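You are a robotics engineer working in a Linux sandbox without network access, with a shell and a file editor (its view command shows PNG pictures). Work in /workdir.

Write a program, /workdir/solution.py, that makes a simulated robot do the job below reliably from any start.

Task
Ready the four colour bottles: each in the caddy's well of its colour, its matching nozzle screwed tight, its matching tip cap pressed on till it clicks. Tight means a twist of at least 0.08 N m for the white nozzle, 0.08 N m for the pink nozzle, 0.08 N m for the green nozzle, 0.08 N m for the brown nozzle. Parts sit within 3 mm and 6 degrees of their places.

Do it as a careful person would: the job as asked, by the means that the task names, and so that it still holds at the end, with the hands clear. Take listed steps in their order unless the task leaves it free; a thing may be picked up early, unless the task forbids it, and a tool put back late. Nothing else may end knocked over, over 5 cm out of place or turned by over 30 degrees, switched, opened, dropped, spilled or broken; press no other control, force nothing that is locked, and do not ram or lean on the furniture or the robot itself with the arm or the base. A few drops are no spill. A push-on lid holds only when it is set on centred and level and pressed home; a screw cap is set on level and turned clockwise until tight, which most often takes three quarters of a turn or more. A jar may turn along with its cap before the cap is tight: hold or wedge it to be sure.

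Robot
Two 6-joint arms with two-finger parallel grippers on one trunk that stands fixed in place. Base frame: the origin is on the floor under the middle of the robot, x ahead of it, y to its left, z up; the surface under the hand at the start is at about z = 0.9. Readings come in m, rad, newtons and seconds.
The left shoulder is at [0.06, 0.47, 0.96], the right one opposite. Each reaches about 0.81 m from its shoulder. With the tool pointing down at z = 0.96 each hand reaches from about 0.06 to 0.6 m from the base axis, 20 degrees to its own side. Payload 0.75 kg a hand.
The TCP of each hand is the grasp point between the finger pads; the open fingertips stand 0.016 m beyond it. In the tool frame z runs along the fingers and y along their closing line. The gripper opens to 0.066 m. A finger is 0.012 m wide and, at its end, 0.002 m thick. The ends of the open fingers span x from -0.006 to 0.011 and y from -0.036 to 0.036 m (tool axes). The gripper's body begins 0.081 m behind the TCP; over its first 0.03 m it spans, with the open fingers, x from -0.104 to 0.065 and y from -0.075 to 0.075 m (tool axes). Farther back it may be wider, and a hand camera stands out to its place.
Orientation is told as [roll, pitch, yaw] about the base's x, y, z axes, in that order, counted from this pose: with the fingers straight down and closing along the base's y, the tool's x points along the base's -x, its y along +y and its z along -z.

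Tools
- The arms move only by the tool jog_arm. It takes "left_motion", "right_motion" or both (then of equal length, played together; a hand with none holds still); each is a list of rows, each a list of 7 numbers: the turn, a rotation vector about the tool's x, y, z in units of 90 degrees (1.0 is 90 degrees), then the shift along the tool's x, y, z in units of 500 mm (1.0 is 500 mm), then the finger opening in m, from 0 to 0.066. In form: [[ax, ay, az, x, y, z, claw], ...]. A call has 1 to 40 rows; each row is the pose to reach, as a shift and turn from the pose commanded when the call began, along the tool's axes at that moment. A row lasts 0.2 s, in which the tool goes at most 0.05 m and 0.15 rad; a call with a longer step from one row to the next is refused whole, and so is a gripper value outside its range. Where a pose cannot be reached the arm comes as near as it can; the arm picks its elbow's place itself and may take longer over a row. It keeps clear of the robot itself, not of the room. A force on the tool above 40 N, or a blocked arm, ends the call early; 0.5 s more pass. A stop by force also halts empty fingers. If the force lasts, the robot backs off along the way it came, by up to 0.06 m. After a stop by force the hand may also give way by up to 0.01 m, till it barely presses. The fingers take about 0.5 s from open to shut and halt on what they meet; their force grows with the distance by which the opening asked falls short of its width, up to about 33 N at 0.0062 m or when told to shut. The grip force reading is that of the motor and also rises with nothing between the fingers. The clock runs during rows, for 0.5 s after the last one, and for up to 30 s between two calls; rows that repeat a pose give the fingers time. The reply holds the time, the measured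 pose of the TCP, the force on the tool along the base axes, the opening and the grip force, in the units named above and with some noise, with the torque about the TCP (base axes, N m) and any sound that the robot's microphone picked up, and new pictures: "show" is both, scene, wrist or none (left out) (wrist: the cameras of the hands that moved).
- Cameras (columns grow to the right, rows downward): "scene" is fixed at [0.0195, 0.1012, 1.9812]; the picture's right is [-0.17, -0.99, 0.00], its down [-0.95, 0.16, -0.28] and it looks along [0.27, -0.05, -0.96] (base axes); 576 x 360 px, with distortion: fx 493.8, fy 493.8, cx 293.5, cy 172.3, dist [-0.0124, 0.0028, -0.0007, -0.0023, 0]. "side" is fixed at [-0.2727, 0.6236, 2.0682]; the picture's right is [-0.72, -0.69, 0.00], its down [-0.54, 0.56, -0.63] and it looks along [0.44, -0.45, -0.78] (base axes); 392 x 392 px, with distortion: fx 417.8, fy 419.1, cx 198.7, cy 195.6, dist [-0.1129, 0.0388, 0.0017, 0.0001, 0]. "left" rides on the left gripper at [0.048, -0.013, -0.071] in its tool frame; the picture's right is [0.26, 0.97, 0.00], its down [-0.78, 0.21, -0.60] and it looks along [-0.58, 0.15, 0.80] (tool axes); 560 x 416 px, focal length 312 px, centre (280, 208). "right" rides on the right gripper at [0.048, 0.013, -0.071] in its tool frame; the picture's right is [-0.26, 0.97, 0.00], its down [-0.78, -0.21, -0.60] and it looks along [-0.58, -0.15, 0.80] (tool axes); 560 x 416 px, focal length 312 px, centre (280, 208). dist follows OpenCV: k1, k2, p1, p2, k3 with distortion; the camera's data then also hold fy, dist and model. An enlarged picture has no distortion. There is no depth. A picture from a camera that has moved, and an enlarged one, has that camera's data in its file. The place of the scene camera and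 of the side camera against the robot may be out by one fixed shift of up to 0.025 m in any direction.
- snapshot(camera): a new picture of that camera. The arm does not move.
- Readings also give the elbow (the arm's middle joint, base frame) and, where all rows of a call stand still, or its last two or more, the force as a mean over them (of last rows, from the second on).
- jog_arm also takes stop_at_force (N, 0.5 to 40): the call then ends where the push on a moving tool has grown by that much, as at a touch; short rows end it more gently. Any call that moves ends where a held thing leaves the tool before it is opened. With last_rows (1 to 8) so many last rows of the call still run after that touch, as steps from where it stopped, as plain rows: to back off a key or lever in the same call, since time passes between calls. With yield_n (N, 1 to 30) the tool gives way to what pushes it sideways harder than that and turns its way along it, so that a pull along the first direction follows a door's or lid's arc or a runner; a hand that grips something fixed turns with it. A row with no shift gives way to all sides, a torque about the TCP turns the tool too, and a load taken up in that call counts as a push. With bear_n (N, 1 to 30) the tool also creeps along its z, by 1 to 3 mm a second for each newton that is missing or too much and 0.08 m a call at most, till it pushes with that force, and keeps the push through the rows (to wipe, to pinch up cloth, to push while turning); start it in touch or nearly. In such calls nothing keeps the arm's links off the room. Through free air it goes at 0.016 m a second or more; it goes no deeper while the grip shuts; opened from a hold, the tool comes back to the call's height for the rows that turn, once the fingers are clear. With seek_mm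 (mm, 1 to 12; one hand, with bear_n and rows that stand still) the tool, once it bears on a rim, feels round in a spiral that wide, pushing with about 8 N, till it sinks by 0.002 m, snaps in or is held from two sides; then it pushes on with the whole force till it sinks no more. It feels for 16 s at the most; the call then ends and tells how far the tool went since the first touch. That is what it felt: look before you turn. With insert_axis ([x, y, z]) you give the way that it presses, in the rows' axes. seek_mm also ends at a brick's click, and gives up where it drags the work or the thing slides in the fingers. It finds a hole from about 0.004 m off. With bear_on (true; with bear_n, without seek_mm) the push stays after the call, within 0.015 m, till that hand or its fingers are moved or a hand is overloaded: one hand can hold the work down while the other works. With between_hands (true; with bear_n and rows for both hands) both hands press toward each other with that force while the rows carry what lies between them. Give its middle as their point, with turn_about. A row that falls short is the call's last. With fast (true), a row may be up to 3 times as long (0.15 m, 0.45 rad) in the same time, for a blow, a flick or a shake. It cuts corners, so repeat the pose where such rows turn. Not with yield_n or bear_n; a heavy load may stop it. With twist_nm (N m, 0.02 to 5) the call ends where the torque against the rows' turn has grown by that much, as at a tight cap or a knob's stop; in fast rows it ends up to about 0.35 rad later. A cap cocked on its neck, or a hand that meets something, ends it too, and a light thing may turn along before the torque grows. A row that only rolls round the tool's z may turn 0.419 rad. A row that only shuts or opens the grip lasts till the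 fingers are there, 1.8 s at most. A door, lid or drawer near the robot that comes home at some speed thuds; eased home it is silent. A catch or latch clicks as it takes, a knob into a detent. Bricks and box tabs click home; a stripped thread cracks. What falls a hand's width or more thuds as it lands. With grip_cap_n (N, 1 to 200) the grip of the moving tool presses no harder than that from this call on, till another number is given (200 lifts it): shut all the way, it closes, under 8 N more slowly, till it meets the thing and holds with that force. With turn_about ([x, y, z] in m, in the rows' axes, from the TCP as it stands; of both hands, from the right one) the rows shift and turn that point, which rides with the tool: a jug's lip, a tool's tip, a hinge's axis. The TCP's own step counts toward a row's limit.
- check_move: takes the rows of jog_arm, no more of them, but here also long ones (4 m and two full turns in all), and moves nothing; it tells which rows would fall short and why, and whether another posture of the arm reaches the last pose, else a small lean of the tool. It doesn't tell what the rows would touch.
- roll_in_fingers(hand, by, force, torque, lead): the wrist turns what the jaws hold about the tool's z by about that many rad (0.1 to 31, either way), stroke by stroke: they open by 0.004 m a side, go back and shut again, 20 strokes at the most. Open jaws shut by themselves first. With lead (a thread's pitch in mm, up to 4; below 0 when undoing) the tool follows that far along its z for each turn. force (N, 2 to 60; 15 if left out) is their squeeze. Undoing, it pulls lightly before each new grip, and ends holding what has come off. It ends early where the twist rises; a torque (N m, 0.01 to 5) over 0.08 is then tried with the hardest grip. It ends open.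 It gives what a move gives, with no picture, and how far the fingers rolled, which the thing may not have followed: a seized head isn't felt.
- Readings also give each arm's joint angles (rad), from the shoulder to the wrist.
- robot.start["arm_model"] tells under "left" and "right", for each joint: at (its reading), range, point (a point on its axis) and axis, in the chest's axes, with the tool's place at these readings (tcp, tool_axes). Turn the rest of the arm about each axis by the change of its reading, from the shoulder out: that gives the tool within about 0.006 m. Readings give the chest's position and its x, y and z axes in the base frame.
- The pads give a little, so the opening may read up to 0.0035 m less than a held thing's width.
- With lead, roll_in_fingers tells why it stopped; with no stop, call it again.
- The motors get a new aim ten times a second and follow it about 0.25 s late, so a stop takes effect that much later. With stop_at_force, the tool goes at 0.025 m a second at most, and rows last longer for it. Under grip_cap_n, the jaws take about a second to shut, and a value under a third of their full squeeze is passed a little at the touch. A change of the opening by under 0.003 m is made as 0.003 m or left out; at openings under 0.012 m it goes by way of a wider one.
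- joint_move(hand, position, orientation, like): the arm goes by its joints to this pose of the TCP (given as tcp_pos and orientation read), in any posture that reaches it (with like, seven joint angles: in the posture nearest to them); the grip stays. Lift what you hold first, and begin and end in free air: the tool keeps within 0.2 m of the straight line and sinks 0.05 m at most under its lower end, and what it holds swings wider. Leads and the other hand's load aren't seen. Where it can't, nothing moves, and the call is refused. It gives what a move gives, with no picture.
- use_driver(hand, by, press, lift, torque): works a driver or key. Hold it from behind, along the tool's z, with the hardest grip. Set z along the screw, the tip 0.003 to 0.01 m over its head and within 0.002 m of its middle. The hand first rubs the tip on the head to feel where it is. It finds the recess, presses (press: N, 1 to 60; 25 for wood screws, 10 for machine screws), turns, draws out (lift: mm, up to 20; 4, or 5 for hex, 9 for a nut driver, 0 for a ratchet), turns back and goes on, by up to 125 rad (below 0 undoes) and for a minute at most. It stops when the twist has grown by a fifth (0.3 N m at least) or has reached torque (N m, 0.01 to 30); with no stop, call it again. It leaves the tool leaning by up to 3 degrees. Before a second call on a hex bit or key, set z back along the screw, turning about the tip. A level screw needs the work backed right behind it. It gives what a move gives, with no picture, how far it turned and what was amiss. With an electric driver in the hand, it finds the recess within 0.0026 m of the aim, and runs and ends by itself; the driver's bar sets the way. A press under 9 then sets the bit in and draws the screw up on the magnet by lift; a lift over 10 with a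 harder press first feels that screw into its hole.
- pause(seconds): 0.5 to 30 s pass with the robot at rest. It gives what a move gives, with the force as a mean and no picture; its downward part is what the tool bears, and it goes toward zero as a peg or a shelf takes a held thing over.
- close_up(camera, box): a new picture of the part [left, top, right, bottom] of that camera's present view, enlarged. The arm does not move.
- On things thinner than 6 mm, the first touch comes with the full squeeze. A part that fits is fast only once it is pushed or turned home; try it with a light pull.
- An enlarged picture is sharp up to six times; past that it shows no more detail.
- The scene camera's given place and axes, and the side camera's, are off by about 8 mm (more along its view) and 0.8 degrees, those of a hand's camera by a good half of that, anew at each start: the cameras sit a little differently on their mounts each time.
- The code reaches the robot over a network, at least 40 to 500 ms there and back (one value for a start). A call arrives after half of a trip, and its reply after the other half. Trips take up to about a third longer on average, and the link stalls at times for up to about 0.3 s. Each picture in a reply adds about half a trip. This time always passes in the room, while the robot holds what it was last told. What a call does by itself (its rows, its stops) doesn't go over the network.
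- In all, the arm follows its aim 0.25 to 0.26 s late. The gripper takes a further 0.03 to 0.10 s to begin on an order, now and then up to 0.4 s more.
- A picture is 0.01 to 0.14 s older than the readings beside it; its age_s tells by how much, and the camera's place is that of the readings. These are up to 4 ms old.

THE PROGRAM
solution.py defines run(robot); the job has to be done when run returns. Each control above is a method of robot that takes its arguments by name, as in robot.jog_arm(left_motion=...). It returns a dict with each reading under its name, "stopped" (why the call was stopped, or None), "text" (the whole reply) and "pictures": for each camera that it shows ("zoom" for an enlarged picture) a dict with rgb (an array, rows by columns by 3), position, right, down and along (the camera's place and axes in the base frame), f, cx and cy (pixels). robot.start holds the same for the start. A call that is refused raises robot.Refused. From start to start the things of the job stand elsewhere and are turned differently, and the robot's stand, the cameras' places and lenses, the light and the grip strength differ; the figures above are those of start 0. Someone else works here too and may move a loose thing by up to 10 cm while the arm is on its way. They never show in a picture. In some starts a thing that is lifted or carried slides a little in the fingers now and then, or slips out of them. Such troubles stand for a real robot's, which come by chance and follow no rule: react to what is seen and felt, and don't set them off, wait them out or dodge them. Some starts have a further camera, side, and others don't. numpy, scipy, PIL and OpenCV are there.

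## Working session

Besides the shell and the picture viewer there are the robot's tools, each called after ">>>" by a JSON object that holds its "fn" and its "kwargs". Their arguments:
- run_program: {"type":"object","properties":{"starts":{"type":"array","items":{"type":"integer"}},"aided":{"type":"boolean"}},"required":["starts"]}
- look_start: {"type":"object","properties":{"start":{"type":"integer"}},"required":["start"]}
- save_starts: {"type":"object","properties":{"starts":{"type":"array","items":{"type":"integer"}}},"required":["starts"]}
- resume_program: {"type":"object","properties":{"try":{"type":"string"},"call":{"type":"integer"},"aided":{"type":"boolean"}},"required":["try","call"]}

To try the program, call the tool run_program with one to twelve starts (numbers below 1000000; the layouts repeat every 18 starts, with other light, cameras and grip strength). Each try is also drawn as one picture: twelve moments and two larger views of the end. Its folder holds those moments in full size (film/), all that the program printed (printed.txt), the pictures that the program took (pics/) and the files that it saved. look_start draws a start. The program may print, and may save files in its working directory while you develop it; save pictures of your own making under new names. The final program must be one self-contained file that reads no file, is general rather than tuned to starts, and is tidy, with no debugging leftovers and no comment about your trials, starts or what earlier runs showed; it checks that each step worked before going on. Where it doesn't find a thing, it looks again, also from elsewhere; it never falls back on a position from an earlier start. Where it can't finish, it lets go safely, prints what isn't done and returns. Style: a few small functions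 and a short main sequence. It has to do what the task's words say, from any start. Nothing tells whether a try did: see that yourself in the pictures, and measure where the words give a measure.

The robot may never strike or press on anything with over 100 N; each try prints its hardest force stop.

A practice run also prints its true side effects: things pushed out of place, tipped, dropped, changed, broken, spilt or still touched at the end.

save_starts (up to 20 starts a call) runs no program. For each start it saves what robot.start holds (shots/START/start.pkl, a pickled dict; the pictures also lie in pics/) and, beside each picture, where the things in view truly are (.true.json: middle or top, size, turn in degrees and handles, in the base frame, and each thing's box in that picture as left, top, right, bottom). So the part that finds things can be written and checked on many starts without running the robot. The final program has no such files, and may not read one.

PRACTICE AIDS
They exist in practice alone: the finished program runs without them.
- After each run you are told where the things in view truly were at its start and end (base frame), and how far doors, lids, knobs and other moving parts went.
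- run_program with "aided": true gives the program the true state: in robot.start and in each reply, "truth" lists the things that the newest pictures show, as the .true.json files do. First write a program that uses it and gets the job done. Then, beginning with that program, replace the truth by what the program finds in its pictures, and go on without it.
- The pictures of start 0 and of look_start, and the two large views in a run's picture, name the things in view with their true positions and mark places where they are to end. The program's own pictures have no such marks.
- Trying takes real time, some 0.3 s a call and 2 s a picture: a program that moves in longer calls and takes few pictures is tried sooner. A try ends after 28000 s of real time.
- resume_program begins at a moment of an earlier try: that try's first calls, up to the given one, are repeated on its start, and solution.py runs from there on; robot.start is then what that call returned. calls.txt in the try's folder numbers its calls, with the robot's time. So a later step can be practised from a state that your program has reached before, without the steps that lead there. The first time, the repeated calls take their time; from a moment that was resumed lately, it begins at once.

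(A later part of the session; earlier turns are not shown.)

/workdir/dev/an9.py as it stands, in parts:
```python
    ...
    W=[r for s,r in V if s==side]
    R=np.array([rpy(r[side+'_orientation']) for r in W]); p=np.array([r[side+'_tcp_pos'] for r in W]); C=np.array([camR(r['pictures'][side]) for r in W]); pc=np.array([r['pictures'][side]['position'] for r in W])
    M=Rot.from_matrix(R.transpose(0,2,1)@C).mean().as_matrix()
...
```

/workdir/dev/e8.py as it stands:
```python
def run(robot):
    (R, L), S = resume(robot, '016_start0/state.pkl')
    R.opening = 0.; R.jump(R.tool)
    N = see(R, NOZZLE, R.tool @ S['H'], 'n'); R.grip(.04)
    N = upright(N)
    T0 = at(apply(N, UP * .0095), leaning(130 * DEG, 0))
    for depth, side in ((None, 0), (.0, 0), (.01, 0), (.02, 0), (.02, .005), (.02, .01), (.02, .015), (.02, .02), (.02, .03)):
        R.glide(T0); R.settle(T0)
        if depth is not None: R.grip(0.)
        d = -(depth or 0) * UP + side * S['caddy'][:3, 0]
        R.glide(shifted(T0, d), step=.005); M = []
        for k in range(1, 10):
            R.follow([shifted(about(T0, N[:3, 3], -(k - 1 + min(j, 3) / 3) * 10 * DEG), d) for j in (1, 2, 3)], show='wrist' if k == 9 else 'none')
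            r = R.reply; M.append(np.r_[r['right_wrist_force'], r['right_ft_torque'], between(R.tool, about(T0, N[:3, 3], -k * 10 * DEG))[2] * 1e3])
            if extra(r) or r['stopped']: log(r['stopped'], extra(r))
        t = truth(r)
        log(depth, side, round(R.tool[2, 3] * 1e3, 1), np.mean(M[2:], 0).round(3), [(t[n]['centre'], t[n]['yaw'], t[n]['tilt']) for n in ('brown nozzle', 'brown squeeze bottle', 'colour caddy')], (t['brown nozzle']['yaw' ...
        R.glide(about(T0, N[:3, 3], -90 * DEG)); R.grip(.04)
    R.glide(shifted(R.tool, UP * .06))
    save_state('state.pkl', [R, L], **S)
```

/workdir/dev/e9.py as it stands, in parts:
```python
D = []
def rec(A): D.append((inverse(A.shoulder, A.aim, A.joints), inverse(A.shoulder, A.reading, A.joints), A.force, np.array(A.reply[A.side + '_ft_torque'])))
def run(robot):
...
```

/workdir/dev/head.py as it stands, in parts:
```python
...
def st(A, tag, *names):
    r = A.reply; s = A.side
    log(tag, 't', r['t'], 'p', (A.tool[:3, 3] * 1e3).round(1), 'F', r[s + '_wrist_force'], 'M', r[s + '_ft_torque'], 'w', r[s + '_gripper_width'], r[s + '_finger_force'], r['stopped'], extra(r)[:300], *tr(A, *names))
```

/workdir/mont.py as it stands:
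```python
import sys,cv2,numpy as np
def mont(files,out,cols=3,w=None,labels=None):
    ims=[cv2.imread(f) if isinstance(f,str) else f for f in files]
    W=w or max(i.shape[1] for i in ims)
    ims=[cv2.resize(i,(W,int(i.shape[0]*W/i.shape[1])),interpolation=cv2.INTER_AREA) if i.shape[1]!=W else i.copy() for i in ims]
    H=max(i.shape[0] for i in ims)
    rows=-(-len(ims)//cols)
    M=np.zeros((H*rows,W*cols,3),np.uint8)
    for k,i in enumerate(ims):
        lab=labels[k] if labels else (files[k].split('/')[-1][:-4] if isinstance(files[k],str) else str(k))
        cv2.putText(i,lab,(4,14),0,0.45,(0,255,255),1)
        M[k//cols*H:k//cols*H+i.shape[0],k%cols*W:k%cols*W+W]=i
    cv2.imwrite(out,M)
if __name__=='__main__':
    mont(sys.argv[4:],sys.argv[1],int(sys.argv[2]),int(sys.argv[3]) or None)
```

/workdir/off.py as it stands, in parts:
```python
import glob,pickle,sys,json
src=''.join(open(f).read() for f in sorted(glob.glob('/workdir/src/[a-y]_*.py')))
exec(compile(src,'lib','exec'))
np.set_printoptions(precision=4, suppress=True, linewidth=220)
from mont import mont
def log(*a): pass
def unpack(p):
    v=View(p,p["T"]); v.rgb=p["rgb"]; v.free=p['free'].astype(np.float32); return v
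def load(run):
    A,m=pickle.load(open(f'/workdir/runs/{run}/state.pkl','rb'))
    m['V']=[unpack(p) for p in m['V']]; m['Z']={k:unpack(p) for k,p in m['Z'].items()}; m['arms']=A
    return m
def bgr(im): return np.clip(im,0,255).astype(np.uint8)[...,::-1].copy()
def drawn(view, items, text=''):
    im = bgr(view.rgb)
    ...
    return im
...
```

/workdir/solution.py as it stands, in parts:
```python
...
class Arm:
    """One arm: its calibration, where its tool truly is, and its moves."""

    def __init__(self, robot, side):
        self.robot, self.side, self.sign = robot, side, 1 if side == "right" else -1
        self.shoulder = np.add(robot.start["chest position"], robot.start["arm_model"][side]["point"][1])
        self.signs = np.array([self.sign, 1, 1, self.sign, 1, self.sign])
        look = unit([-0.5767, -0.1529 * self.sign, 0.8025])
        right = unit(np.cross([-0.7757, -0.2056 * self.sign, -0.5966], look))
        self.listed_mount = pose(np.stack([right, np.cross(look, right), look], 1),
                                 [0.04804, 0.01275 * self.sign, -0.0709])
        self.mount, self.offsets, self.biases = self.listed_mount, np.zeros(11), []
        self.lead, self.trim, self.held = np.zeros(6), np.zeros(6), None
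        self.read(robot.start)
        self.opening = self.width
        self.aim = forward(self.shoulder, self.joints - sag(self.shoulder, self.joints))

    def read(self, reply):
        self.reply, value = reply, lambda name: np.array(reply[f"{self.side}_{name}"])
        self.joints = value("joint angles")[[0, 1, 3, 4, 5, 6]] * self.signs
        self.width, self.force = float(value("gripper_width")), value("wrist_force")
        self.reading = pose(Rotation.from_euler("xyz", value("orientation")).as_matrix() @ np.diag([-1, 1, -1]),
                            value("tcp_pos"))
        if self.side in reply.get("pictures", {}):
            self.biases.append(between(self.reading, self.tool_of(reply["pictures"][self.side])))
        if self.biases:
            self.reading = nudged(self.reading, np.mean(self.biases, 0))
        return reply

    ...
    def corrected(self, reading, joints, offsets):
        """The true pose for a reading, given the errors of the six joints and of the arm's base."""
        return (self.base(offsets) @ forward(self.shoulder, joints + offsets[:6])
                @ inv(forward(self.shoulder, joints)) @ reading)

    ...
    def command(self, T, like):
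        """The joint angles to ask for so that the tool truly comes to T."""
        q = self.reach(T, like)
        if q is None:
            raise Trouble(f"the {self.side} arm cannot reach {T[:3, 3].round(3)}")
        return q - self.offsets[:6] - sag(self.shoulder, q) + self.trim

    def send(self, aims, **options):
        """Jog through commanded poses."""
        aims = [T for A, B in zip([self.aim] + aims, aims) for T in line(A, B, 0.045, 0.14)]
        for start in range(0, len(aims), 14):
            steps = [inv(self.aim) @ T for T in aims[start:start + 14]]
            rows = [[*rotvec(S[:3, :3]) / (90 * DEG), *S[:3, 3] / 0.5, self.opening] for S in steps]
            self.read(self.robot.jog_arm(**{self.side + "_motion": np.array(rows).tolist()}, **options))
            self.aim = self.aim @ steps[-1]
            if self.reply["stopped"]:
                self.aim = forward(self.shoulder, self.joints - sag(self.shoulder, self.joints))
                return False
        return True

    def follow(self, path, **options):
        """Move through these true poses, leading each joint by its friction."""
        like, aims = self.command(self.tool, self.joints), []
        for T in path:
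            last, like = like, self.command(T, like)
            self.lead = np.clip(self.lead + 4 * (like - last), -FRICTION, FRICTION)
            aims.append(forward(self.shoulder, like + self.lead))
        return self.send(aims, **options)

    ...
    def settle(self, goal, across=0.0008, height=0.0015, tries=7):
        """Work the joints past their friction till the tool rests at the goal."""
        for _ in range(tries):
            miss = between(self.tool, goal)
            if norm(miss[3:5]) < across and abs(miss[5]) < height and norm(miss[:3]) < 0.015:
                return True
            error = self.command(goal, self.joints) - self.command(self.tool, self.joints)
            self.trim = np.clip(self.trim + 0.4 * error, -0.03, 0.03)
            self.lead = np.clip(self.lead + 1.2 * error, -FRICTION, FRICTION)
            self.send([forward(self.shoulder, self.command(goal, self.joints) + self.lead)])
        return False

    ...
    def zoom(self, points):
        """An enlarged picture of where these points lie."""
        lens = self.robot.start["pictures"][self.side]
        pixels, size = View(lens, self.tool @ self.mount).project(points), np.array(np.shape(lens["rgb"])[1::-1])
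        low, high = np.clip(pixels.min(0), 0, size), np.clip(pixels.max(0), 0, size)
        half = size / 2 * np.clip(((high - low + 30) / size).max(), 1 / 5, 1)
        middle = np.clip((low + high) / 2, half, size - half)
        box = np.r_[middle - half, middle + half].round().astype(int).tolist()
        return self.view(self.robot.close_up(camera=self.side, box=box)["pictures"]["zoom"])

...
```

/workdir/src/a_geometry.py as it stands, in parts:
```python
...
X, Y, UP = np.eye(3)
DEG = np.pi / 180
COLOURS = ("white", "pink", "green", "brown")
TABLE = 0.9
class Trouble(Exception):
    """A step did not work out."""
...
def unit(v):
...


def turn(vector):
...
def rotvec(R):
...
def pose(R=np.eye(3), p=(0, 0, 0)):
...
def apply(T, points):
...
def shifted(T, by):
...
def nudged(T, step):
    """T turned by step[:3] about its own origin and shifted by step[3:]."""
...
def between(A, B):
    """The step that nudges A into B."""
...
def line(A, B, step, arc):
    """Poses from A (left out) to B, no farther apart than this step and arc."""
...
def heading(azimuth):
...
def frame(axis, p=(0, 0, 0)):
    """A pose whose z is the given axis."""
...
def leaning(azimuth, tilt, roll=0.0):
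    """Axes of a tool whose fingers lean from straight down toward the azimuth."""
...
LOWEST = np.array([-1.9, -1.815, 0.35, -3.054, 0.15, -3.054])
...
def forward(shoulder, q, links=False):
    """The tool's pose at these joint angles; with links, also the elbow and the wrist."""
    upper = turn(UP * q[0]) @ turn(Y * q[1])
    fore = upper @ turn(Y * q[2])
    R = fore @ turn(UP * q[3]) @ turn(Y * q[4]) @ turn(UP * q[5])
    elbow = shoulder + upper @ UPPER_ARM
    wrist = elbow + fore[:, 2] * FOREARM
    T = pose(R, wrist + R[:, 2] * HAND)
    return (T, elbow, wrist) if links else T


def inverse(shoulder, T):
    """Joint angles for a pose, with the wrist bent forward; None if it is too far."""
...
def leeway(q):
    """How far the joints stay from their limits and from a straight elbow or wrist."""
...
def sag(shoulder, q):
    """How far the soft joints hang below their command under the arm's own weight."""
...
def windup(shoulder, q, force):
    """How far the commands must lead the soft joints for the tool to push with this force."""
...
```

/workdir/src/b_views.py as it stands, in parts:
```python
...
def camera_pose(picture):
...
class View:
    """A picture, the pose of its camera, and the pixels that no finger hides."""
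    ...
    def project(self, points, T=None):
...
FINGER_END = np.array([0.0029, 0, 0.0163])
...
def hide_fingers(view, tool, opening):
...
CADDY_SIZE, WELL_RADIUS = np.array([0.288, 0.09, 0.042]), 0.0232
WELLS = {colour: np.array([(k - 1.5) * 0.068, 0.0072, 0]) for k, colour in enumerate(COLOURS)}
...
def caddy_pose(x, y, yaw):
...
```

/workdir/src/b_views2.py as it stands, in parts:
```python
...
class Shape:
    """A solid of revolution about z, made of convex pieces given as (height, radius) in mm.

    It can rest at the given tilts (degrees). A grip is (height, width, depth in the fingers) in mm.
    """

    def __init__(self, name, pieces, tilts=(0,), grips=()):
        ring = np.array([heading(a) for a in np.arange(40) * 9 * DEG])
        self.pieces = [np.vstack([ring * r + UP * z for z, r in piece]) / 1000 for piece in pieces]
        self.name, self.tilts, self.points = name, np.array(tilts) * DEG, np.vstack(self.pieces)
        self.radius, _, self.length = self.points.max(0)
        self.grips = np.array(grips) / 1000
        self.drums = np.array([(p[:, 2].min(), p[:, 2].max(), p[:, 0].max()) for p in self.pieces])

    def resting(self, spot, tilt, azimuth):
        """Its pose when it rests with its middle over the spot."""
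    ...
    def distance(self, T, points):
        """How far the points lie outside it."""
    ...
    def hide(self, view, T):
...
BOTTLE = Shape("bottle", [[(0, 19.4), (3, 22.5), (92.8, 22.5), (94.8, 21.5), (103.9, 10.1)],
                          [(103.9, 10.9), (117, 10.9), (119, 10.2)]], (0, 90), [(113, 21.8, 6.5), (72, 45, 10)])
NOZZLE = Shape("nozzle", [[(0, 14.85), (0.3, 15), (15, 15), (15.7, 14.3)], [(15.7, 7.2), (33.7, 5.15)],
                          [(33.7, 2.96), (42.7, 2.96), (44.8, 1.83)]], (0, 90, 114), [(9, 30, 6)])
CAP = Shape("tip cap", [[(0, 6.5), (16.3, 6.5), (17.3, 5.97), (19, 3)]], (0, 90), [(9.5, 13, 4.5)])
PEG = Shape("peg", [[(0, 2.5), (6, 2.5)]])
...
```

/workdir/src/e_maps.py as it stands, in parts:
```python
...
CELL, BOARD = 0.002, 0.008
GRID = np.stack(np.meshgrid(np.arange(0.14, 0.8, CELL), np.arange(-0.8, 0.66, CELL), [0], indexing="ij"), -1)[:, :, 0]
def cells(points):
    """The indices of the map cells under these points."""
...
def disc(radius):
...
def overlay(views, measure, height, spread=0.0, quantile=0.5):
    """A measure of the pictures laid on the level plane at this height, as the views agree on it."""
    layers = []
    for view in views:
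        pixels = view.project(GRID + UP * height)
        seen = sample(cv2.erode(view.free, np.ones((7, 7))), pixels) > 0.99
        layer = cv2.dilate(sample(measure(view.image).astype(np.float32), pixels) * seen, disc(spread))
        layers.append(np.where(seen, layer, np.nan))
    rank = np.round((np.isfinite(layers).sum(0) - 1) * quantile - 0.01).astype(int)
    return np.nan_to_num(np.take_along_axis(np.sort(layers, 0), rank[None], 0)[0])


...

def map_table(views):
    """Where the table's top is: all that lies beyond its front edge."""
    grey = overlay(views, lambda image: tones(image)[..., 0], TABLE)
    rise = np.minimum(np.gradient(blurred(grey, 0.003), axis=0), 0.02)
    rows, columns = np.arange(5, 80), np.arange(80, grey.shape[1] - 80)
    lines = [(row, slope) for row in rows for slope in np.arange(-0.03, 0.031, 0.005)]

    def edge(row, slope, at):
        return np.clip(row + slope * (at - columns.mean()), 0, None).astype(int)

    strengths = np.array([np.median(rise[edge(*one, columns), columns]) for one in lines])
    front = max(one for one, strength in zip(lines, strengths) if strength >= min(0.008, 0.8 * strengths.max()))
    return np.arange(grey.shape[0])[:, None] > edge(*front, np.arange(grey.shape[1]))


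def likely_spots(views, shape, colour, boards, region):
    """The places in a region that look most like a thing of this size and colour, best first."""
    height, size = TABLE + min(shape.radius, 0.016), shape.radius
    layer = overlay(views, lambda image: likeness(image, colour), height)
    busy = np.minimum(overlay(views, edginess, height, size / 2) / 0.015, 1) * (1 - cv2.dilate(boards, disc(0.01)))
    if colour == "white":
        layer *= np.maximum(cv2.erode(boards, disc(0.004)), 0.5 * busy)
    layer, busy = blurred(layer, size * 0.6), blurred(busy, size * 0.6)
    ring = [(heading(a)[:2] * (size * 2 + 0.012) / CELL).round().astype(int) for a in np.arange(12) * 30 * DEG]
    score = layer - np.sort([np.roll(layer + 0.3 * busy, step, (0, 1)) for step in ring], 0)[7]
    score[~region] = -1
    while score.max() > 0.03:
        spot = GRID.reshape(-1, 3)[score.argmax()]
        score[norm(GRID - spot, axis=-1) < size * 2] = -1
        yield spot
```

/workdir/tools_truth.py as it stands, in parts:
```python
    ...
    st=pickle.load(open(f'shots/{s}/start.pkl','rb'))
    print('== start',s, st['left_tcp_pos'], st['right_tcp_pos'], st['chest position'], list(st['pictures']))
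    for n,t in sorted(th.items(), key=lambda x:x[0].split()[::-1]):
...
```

View /workdir/v/m.png

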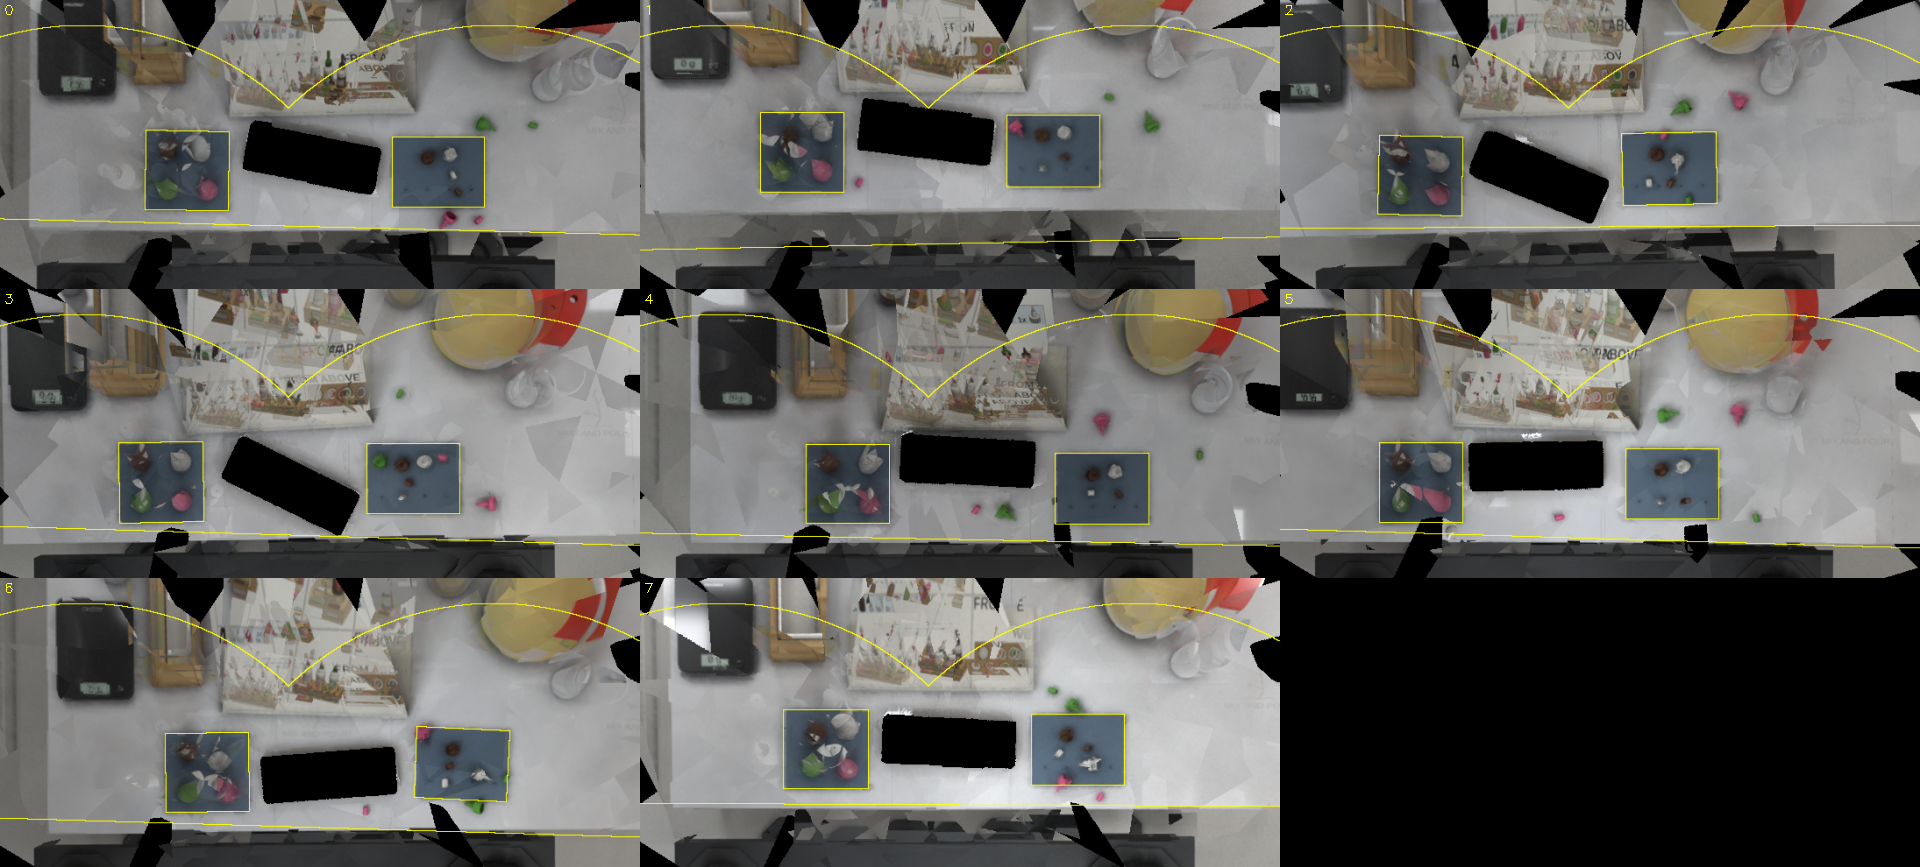

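```bash
cd /workdir && python3 - <<'E'
p='src/e_maps.py'; s=open(p).read()
a=s.index('def map_table'); b=s.index('def likely_spots')
s=s[:a]+'''def map_clutter(views, known):
    """Where other things stand: whatever shows edges in most views outside the known region, and all behind it."""
    busy = (overlay(views, edginess, TABLE, 0.012, 0.35) > 0.011) & ~known
    busy = cv2.morphologyEx(busy.astype(np.uint8), cv2.MORPH_OPEN, disc(0.012))
    return np.maximum.accumulate(cv2.erode(busy, disc(0.008)), 0)


'''+s[b:]
open(p,'w').write(s)
E
cat > src/c_arm.py <<'E'


# ---------------------------------------------------------------- an arm

OPEN = 0.066
FRICTION = np.array([0.003, 0.006, 0.006, 0, 0, 0])


class Arm:
    """One arm: its calibration, where its tool truly is, and its moves."""

    def __init__(self, robot, side):
        self.robot, self.side, self.sign = robot, side, 1 if side == "right" else -1
        self.shoulder = np.add(robot.start["chest position"], robot.start["arm_model"][side]["point"][1])
        self.signs = np.array([self.sign, 1, 1, self.sign, 1, self.sign])
        look = unit([-0.5767, -0.1529 * self.sign, 0.8025])
        right = unit(np.cross([-0.7757, -0.2056 * self.sign, -0.5966], look))
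        self.listed_mount = pose(np.stack([right, np.cross(look, right), look], 1),
                                 [0.04804, 0.01275 * self.sign, -0.0709])
        self.home = pose(leaning(0, 0), [0.27, -0.47 * self.sign, 1.17])
        self.mount, self.offsets, self.biases, self.gains = self.listed_mount, np.zeros(11), [], 1.0
        self.lead, self.trim, self.held, self.hold, self.heard = np.zeros(6), np.zeros(6), None, None, ""
        self.read(robot.start)
        self.opening = self.width
        self.relax()

    def read(self, reply):
        self.reply, value = reply, lambda name: np.array(reply[f"{self.side}_{name}"])
        self.joints = value("joint angles")[[0, 1, 3, 4, 5, 6]] * self.signs
        self.width, self.force, self.torque = float(value("gripper_width")), value("wrist_force"), value("ft_torque")
        self.heard += "".join(reply["text"].split("heard")[1:])
        self.reading = pose(Rotation.from_euler("xyz", value("orientation")).as_matrix() @ np.diag([-1, 1, -1]),
                            value("tcp_pos"))
        if self.side in reply.get("pictures", {}):
            self.biases.append(between(self.reading, self.tool_of(reply["pictures"][self.side])))
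        if self.biases:
            self.reading = nudged(self.reading, np.mean(self.biases, 0))

    def relax(self):
        """Take the command to be where the arm now hangs, as it is after a stop."""
        self.aim = forward(self.shoulder, self.joints - sag(self.shoulder, self.joints))

    def tool_of(self, picture):
        return camera_pose(picture) @ inv(self.listed_mount)

    def base(self, offsets):
        return pose(turn(np.r_[offsets[6:8], 0]), self.shoulder + offsets[8:]) @ pose(p=-self.shoulder)

    def corrected(self, reading, joints, offsets):
        """The true pose for a reading, given the errors of the six joints and of the arm's base."""
        return (self.base(offsets) @ forward(self.shoulder, joints + offsets[:6])
                @ inv(forward(self.shoulder, joints)) @ reading)

    @property
    def tool(self):
        return self.corrected(self.reading, self.joints, self.offsets)

    @property
    def posture(self):
        return self.joints + self.offsets[:6]

    def reach(self, T):
        return inverse(self.shoulder, inv(self.base(self.offsets)) @ T)

    def tool_at(self, q):
        return self.base(self.offsets) @ forward(self.shoulder, q)

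    def command(self, T, push=np.zeros(3)):
        """The joint angles to ask for so that the tool truly comes to T and pushes with a force."""
        q = self.reach(T)
        if q is None:
            raise Trouble(f"the {self.side} arm cannot reach {T[:3, 3].round(3)}")
        return q - self.offsets[:6] - sag(self.shoulder, q) + windup(self.shoulder, q, push) + self.trim

    def send(self, aims, **options):
        """Jog through commanded poses."""
        aims = [T for A, B in zip([self.aim] + aims, aims) for T in line(A, B, 0.045, 0.14)]
        for start in range(0, len(aims), 21):
            steps = [inv(self.aim) @ T for T in aims[start:start + 21]]
            rows = [[*rotvec(S[:3, :3]) / (90 * DEG), *S[:3, 3] / 0.5, self.opening] for S in steps]
            self.read(self.robot.jog_arm(**{self.side + "_motion": np.array(rows).tolist()}, **options))
            self.aim = self.aim @ steps[-1]
            if self.reply["stopped"]:
                self.relax()
                raise Trouble(f"the {self.side} arm was stopped: {self.reply['stopped']}")

    def follow(self, path, push=np.zeros(3), **options):
        """Move through these true poses, leading each joint by its friction."""
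        commands, aims = [self.command(self.tool)] + [self.command(T, push) for T in path], []
        for last, q in zip(commands, commands[1:]):
            self.lead = np.clip(self.lead + 4 * (q - last), -FRICTION, FRICTION)
            aims.append(forward(self.shoulder, q + self.lead))
        self.send(aims, **options)

    def glide(self, goal, step=0.02, **options):
        self.follow(line(self.tool, goal, step, 0.11), **options)

    def settle(self, goal, across=0.0007, height=0.0012, tries=7):
        """Work the joints past their friction till the tool rests at the goal."""
        for _ in range(tries):
            miss = between(self.tool, goal)
            if norm(miss[3:5]) < across and abs(miss[5]) < height and norm(miss[:3]) < 0.015:
                return
            error = self.command(goal) - self.command(self.tool)
            self.trim = np.clip(self.trim + 0.4 * error, -0.03, 0.03)
            self.lead = np.clip(self.lead + 1.2 * error, -FRICTION, FRICTION)
            self.send([forward(self.shoulder, self.command(goal) + self.lead)])

    def grip(self, opening, **options):
        self.opening = opening
        self.send([self.aim] * 2, **options)

    def view(self, picture):
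        tool = self.corrected(self.tool_of(picture), self.joints, self.offsets)
        view = View(picture, tool @ self.mount, self.gains)
        hide_fingers(view, tool, self.width)
        view.arm, view.reading, view.joints = self, self.tool_of(picture), self.joints
        return view

    def look(self):
        return self.view(self.robot.snapshot(camera=self.side)["pictures"][self.side])

    def zoom(self, points):
        """An enlarged picture of where these points lie."""
        lens = self.robot.start["pictures"][self.side]
        pixels, size = View(lens, self.tool @ self.mount).project(points), np.array(np.shape(lens["rgb"])[1::-1])
        low, high = np.clip(pixels.min(0), 0, size), np.clip(pixels.max(0), 0, size)
        half = size / 2 * np.clip(((high - low + 30) / size).max(), 1 / 5, 1)
        middle = np.clip((low + high) / 2, half, size - half)
        box = np.r_[middle - half, middle + half].round().astype(int).tolist()
        return self.view(self.robot.close_up(camera=self.side, box=box)["pictures"]["zoom"])

    def vantages(self, eye, target):
        """Tool poses, handiest first, that put the camera at eye with the target clear of the fingers."""
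        ray = frame(self.mount[:3, :3] @ [0, -0.15, 1], self.mount[:3, 3])
        poses = [frame(np.subtract(target, eye), eye) @ pose(turn(UP * spin)) @ inv(ray)
                 for spin in np.arange(0, 360, 15) * DEG]
        return sorted((T for T in poses if leeway(self.reach(T)) > 0.15),
                      key=lambda T: norm(self.reach(T)[3:] - self.joints[3:]) + abs(self.reach(T)[3]))
E
cat > src/f_scene.py <<'E'


# ---------------------------------------------------------------- what is where

def slab(front, back, counts):
    """Points that fill the solid between two rectangles, each (x0, x1, y0, y1, z) in mm."""
    layers = [np.add(front, np.subtract(back, front) * t ** 1.6) for t in np.linspace(0, 1, counts[2])]
    return np.array([(x, y, z) for x0, x1, y0, y1, z in layers
                     for x in np.linspace(x0, x1, counts[0]) for y in np.linspace(y0, y1, counts[1])]) / 1000


FINGER = np.vstack([slab((-2, 7.8, 0, 2.3, 16.3), (-16, 19, 5, 25, -37), (3, 2, 8)),
                    slab((-20, 25, 6, 26, -50), (-35, 28, 7, 30, -75), (3, 2, 2))])
PALM = np.vstack([slab((-36, 36, -75, 75, -81), (-36, 36, -75, 75, -120), (5, 9, 2)),
                  slab((-104, 65, -32, 32, -81), (-104, 65, -32, 32, -125), (10, 4, 2)),
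                  slab((30, 65, -32, 32, -66), (30, 65, -32, 32, -66), (3, 4, 1)),
                  slab((-35, 35, -35, 35, -145), (-35, 35, -35, 35, -230), (3, 3, 4))])
CADDY_BOX = np.array(list(itertools.product((-0.5, 0.5), (-0.5, 0.5), (-1, 0)))) * CADDY_SIZE


def bulk(arm, q, opening):
    """Points on the hand and forearm in this posture, and the room that each of them wants."""
    T, elbow, wrist = forward(arm.shoulder, q, links=True)
    hand = np.vstack([FINGER + Y * opening / 2, (FINGER + Y * opening / 2) * [1, -1, 1], PALM])
    points = np.vstack([apply(T, hand), np.linspace(wrist, elbow, 6)])
    return apply(arm.base(arm.offsets), points), np.r_[np.minimum((FINGER_END[2] - hand[:, 2]) / 12, 0.008), [0.05] * 6]


class Part:
    """A bottle, nozzle or tip cap; its pose is None while it is not known."""

    def __init__(self, shape, colour, seat):
        self.shape, self.colour, self.seat = shape, colour, seat
        self.T, self.seated, self.done = None, False, False

    def __str__(self):
        return f"{self.colour} {self.shape.name}"

    @property
    def middle(self):
        return self.shape.middle(self.T)


class Scene:
    """The arms, the caddy, the parts, and maps of everything else."""

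    def __init__(self, robot):
        self.arms = [Arm(robot, "right"), Arm(robot, "left")]
        self.caddy, self.parts, self.pegs, self.views = None, {}, [], []
        self.boards = np.zeros(GRID.shape[:2], np.uint8)
        self.clutter = np.ones(GRID.shape[:2]), np.zeros(GRID.shape[:2])
        for colour in COLOURS:
            seat = None
            for shape in (BOTTLE, NOZZLE, CAP):
                seat = self.parts[shape, colour] = Part(shape, colour, seat)

    @property
    def front(self):
        """An x from which on there is table."""
        return GRID[self.boards > 0][:, 0].min() if self.boards.any() else self.caddy[0, 3] - 0.1

    def known(self, but=None):
        return [part for part in self.parts.values() if part.T is not None and part is not but]

    def other(self, arm):
        return self.arms[self.arms[0] is arm]

    def by_distance(self, point):
        return sorted(self.arms, key=lambda arm: norm(arm.shoulder - point))

    def floor(self, points):
        return TABLE + BOARD * self.boards[cells(points)]

    def place_of(self, part):
        """The pose at which a part is to be set down."""
        if part.seat is None:
            return pose(p=apply(self.caddy, WELLS[part.colour] - UP * part.shape.sunk))
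        return pose(p=apply(part.seat.T, UP * (part.seat.shape.length - part.shape.sunk)))

    def room(self, points, wanted, but=None):
        """The least gap, beyond what is wanted, between these points and the things around."""
        side, top = (layer[cells(points)] for layer in self.clutter)
        guessed = (np.maximum(side, points[:, 2] - top) - wanted).min()
        gaps = [max(guessed, guessed / 30), (points[:, 2] + 0.0005 - self.floor(points) - wanted).min() * 4]
        if self.caddy is not None:
            local = apply(inv(self.caddy), points) + UP * CADDY_SIZE[2] / 2
            gaps.append(((abs(local) - CADDY_SIZE / 2).max(1) - wanted).min())
        for shape, T in [(part.shape, part.T) for part in self.known(but)] + [(PEG, T) for T in self.pegs]:
            near = norm(points - T[:3, 3], axis=1) < shape.length + wanted + 0.04
            if near.any():
                gaps.append((shape.distance(T, points[near]) - wanted[near]).min())
        return min(gaps)

    def mask(self, view, part):
        """Hide in a view what stands in front of a part."""
        eye = view.T[:3, 3]
        for other in self.known(part):
            if other is not part.seat and (other.seat is part and other.seated
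                                           or norm(other.middle - eye) < norm(part.middle - eye)):
                other.shape.hide(view, other.T)
        if part.shape is BOTTLE and part.seated:
            view.hide(apply(part.T, BOTTLE.pieces[0].clip(None, [1, 1, BOTTLE.sunk + 0.004])))
        return view


# ---------------------------------------------------------------- planning

BACK_OFF = 0.045


def backed(tool, by=BACK_OFF):
    return tool @ pose(p=-UP * by)


def spun(T, spin):
    return T @ pose(turn(UP * spin))


class Hold:
    """A way to hold a shape: the fingers close across its axis and lean away from that axis."""

    def __init__(self, grip, lean, roll):
        height, self.width, depth = grip
        self.lean, self.opening = lean, min(self.width * 1.2 + 0.007, OPEN)
        self.pinch = FINGER_END - UP * depth
        self.H = inv(pose(leaning(0, lean, roll), UP * height) @ pose(p=-self.pinch))
        self.cost = 0.5 * lean + 2 * (self.width > 0.04)


def holds(shape):
    return [Hold(grip, lean * DEG, roll) for grip in shape.grips for lean in range(0, 121, 15) for roll in (0, np.pi)]


def effort(scene, arm, tools, opening, part):
    """What it costs to work at these tool poses: much near things and limits, endless where it cannot be done."""
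    postures = [arm.reach(T) for T in tools]
    slack = min(map(leeway, postures))
    room = min(scene.room(*bulk(arm, q, opening), part) for q in postures[:2]) if slack > 0.04 else -1
    if room < -0.003:
        return np.inf
    return 6 * np.exp(-room / 0.003) + 2 * np.exp(-slack / 0.15) + 0.15 * abs(postures[0][3])


def best_way(scene, arm, part, T, hold, H=None):
    """The cheapest tool pose at which the arm has the part, at pose T, in this hold; and its cost."""
    tools = [spun(T, spin) @ inv(hold.H if H is None else H) for spin in np.arange(0, 360, 15) * DEG]
    ways = [(effort(scene, arm, [G, backed(G), shifted(G, UP * (part.shape.sunk + 0.015))], hold.opening, part), G)
            for G in tools if G[2, 2] < 0.1]
    return min(ways, key=lambda way: way[0], default=(np.inf, None))


def costs(scene, part, T, choices):
    """The cost of each (arm, hold) that works for the part at pose T."""
    ways = {(arm, hold): best_way(scene, arm, part, T, hold)[0] + hold.cost for arm, hold in choices}
    return {choice: cost for choice, cost in ways.items() if cost < np.inf}


def best_move(start, end):
    return min(((start[choice] + end[choice], choice) for choice in start if choice in end),
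               key=lambda move: move[0], default=(np.inf, None))


def free_spots(scene, part):
    """Level places with much room around them, for both arms and near the part."""
    spots = GRID[::10, ::10].reshape(-1, 3) + UP * TABLE
    spots = spots[(spots[:, 0] > scene.front + 0.02) & (abs(spots[:, 1]) < 0.55) & (spots[:, 0] < 0.55)]
    ring = np.array([heading(a) for a in np.arange(8) * 45 * DEG]) * (part.shape.length / 4 + 0.015)
    spots = [p + UP * (scene.floor(p) - TABLE) for p in spots if np.ptp(scene.floor(p + ring)) == 0]
    rooms = [scene.room(p + UP * np.array([[0.02], [0.1]]), np.zeros(2), part) for p in spots]
    chosen = []
    for span in (lambda p: max(norm(p - arm.shoulder) for arm in scene.arms), lambda p: norm(p - part.middle) / 2):
        ranked = sorted((span(p) - 1.5 * min(room, 0.07), k) for k, (p, room) in enumerate(zip(spots, rooms))
                        if room > part.shape.radius + 0.02)
        count = len(chosen) + 3
        for _, k in ranked:
            if len(chosen) < count and all(norm(spots[k] - p) > 0.05 for p in chosen):
                chosen.append(spots[k])
    return chosen


def plan(scene, part):
    """The next move for a part: the arm, the hold, and a resting pose if it cannot go straight to its place."""
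    choices = list(itertools.product(scene.arms, holds(part.shape)))
    start, end = costs(scene, part, part.T, choices), costs(scene, part, scene.place_of(part), choices)
    cost, choice = best_move(start, end)
    best, spots = (cost, choice, None), free_spots(scene, part) if cost > 7 else []
    for tilt in part.shape.tilts[:1 if part.shape is BOTTLE else 2]:
        for spot, azimuth in itertools.product(spots, np.arange(0, 360, 45 if tilt else 360) * DEG):
            if best[0] > 12 or not tilt:
                rest = part.shape.resting(spot, tilt, azimuth)
                cost, choice = best_move(start, costs(scene, part, rest, start))
                if cost + 3 < best[0]:
                    cost += 2 + best_move(costs(scene, part, rest, end), end)[0]
                    best = min(best, (cost, choice, rest), key=lambda move: move[0])
    if best[1] is None:
        raise Trouble(f"there is no way to move the {part}")
    return *best[1], best[2]


def route(arm, start, end, height):
    """Postures from start to end, by the joints, with the shoulder raising the tool to this height on the way."""
    def raised(q):
        p = arm.tool_at(q)[:3, 3]
        return np.maximum(q - np.eye(6)[1] * max(height - p[2], 0) / max(norm((p - arm.shoulder)[:2]), 0.2), LOWEST)

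    corners, path = [start, raised(start), raised(end), end], []
    for a, b in zip(corners, corners[1:]):
        count = int(norm((b - a) * [0.55, 0.55, 0.45, 0.3, 0.33, 0.27]) / 0.032 + 0.99)
        path += [*np.linspace(a, b, count + 1)[1:], b][:count and None]
    return path or [end]


def travel(scene, arm, goal, opening=None):
    """Take the hand, and what it holds, to a pose by the lowest route that stays clear of everything."""
    if norm(scene.other(arm).tool[:3, 3] - scene.other(arm).home[:3, 3]) > 0.05 and goal is not arm.home:
        travel(scene, scene.other(arm), scene.other(arm).home)
    start, end, routes = arm.posture, arm.reach(goal), []
    if leeway(end) < 0:
        raise Trouble(f"the {arm.side} arm cannot reach {goal[:3, 3].round(3)}")
    arm.opening = arm.opening if opening is None else opening

    def spare(q):
        points, wanted = bulk(arm, q, max(arm.width, arm.opening))
        if arm.held:
            load = apply(arm.tool_at(q) @ arm.hold, arm.held.shape.points[::4])
            points, wanted = np.vstack([points, load]), np.r_[wanted, np.zeros(len(load))]
        along = min(norm(arm.tool_at(q)[:3, 3] - T[:3, 3]) for T in (arm.tool, goal))
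        return scene.room(points, wanted + min(along / 4, 0.025), arm.held)

    enough = min(spare(start), spare(end), 0) - 0.002
    for height in (0, 0.98, 1.04, 1.1, 1.16, 1.22, 1.28, 1.34):
        path = route(arm, start, end, height)
        routes.append((min(map(spare, path)), path))
        if routes[-1][0] > enough:
            break
    arm.follow([arm.tool_at(q) for q in max(routes, key=lambda entry: entry[0])[1]])
    if norm(between(arm.tool, goal)[3:]) > 0.03:
        raise Trouble(f"the {arm.side} arm did not get to {goal[:3, 3].round(3)}")
E
python3 - <<'E'
p='/workdir/src/b_views2.py'; s=open(p).read()
s=s.replace('''    It can rest at the given tilts (degrees). A grip is (height, width, depth in the fingers) in mm.
    """

    def __init__(self, name, pieces, tilts=(0,), grips=()):''','''    It can rest at the given tilts (degrees). A grip is (height, width, depth in the fingers) in mm.
    Set loosely in its place, it overlaps its seat by sunk (mm).
    """

    def __init__(self, name, pieces, tilts=(0,), grips=(), sunk=0):''')
s=s.replace("self.grips = np.array(grips) / 1000\n","self.grips, self.sunk = np.array(grips) / 1000, sunk / 1000\n")
s=s.replace("(72, 45, 10)])","(72, 45, 10)], 30)").replace("[(9, 30, 6)])","[(9, 30, 6)], 8.3)").replace("[(9.5, 13, 4.5)])","[(9.5, 13, 4.5)], 9.8)")
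open(p,'w').write(s)
E
cat > dev/an16.py <<'E'
import sys,time,warnings; sys.path.insert(0,'/workdir'); warnings.simplefilter('ignore')
from off import *
L=pickle.load(open('layouts.pkl','rb'))
class Rb: start=pickle.load(open('shots/0/start.pkl','rb'))
def scene_of(l):
    sc=Scene(Rb); c=l['colour caddy']; sc.caddy=caddy_pose(*c['centre'][:2],c['yaw']*DEG)
    for n in ('bottle board','nozzle board'):
        b=l[n]; loc=(GRID-np.r_[b['centre'][:2],0])@turn(UP*b['yaw']*DEG); sc.boards|=((abs(loc[...,0])<b['size'][0]/2)&(abs(loc[...,1])<b['size'][1]/2)).astype(np.uint8)
    loc=apply(inv(sc.caddy),GRID)
    cl=((GRID[...,0]>apply(sc.caddy,CADDY_BOX)[:,0].max()+.025)&(abs(GRID[...,1]-c['centre'][1])<.22)).astype(np.uint8)
    d=cv2.distanceTransform(1-cl,cv2.DIST_L2,5)*CELL; ins=cv2.distanceTransform(cl,cv2.DIST_L2,5)*CELL
    sc.clutter=d,TABLE+np.minimum(.28,1.5*ins)
    for (sh,col),p in sc.parts.items():
        t=l[col+' '+('squeeze bottle' if sh is BOTTLE else sh.name)]; cc=np.array(t['centre'])
        p.T=sh.resting(np.r_[cc[:2],sc.floor(cc)],t['tilt']*DEG,t['yaw']*DEG+rng.uniform(0,6.3))
    return sc
rng=np.random.default_rng(1)
for k in map(int,sys.argv[1:]):
    sc=scene_of(L[k]); out=[]; t0=time.time()
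    for sh in (BOTTLE,NOZZLE,CAP):
        for col in (COLOURS[::-1]):
            p=sc.parts[sh,col]; o=col[0]+sh.name[0]+':'
            for _ in range(3):
                try: arm,h,rest=plan(sc,p)
                except Trouble as e: o+='FAIL'; break
                goal=sc.place_of(p) if rest is None else rest
                o+='%s%d(%.0f,%.0f)'%(arm.side[0],h.lean/DEG+.5,best_way(sc,arm,p,p.T,h)[0],best_way(sc,arm,p,goal,h)[0])
                p.T=goal
                if rest is None: break
                o+='>' if rest[2,2]>.9 else '>~'
            p.T=sc.place_of(p); out.append(o)
    print(k,' '.join(out),round(time.time()-t0),flush=True)
E
ls shots | head -3; (python3 dev/an16.py 0 1 2 3 4 5 6 7 8 > v/a.txt 2>&1 & python3 dev/an16.py 9 10 11 12 13 14 15 16 17 > v/b.txt 2>&1; wait); cat v/a.txt v/b.txt
```

```text
0
1
10
0 bb:l45(0,0) gb:l30(0,0) pb:l30(0,0) wb:l15(0,0) bn:r0(0,0) gn:r45(0,1) pn:r75(0,1) wn:r0(0,0)>l15(0,0) bt:r15(0,1) gt:r90(0,2) pt:r90(0,2) wt:r90(0,2) 15
1 bb:l45(0,0) gb:l30(0,0) pb:l15(0,0) wb:l15(0,0) bn:r15(0,0) gn:l45(0,1) pn:r120(10,0)>~r45(0,1) wn:r45(1,2) bt:r90(0,2) gt:r90(1,2) pt:l60(3,2) wt:r90(0,2) 20
2 bb:l0(0,0) gb:l0(0,0) pb:l15(0,0) wb:l30(0,0) bn:r0(0,0)>l45(1,1) gn:r45(1,1) pn:r60(0,1) wn:r15(0,0) bt:r90(0,2) gt:r90(0,2) pt:r90(0,2) wt:r90(0,2) 17
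Traceback (most recent call last):
  File "/workdir/dev/an16.py", line 19, in <module>
    sc=scene_of(L[k]); out=[]; t0=time.time()
  File "/workdir/dev/an16.py", line 8, in scene_of
    b=l[n]; loc=(GRID-np.r_[b['centre'][:2],0])@turn(UP*b['yaw']*DEG); sc.boards|=((abs(loc[...,0])<b['size'][0]/2)&(abs(loc[...,1])<b['size'][1]/2)).astype(np.uint8)
      ~^^^
KeyError: 'bottle board'
9 bb:l60(0,0) gb:l45(0,0) pb:l30(0,0) wb:l15(0,0) bn:r0(0,0) gn:r75(6,1) pn:r60(0,1) wn:r30(1,1) bt:r90(0,2) gt:r90(0,2) pt:r90(0,2) wt:r90(0,2) 12
10 bb:l60(0,0) gb:l45(0,0) pb:l30(0,0) wb:l30(0,0) bn:r0(0,1) gn:r75(1,1) pn:r45(0,1) wn:r60(0,1) bt:r90(0,2) gt:r75(6,1) pt:r90(0,2) wt:r90(0,2) 12
11 bb:l30(0,0) gb:l15(0,0) pb:l15(0,0) wb:l0(0,0) bn:r15(0,1) gn:r60(0,1) pn:r60(0,1) wn:r0(0,0)>l15(0,0) bt:r30(0,1) gt:r90(0,2) pt:l90(0,2) wt:l45(1,2) 15
12 bb:l60(0,0) gb:l45(0,0) pb:l45(0,0) wb:l30(0,0) bn:r15(0,1) gn:r45(0,1) pn:r75(1,1) wn:r15(0,0)>l30(1,0) bt:r90(0,2) gt:r90(0,2) pt:l90(0,2) wt:r15(0,0)>l30(0,1) 17
13 bb:l30(0,0) gb:l15(0,0) pb:l15(0,0) wb:l15(0,0) bn:r15(0,0) gn:r75(0,1) pn:r75(0,3) wn:FAIL bt:r90(0,2) gt:r90(0,2) pt:r75(0,1) wt:FAIL 38
14 bb:l60(0,0) gb:l45(0,0) pb:l30(0,0) wb:l15(0,0) bn:r0(0,0) gn:r75(1,1) pn:r75(2,1) wn:r45(0,1) bt:r90(0,2) gt:r75(0,2) pt:FAIL wt:r90(0,2) 16
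15 bb:l30(0,0) gb:l15(0,0) pb:l0(0,0) wb:l0(0,0) bn:r30(1,0) gn:r60(0,1) pn:r75(0,2) wn:r0(0,0)>l30(1,0) bt:r90(0,2) gt:r90(0,2) pt:l90(0,2) wt:r75(1,4) 16
16 bb:l45(0,0) gb:l30(0,0) pb:l15(0,0) wb:l15(0,0) bn:r0(0,0) gn:r45(0,1) pn:r60(0,1) wn:r45(1,5) bt:r15(0,1) gt:r90(0,2) pt:r90(0,2) wt:r45(0,2) 13
17 bb:l45(0,0) gb:l30(0,0) pb:l15(0,0) wb:l0(0,0) bn:r15(0,0) gn:r45(0,1) pn:r75(0,1) wn:r0(0,0)>l0(0,0) bt:r15(0,1) gt:r90(0,2) pt:r90(0,2) wt:r90(0,2) 17
```

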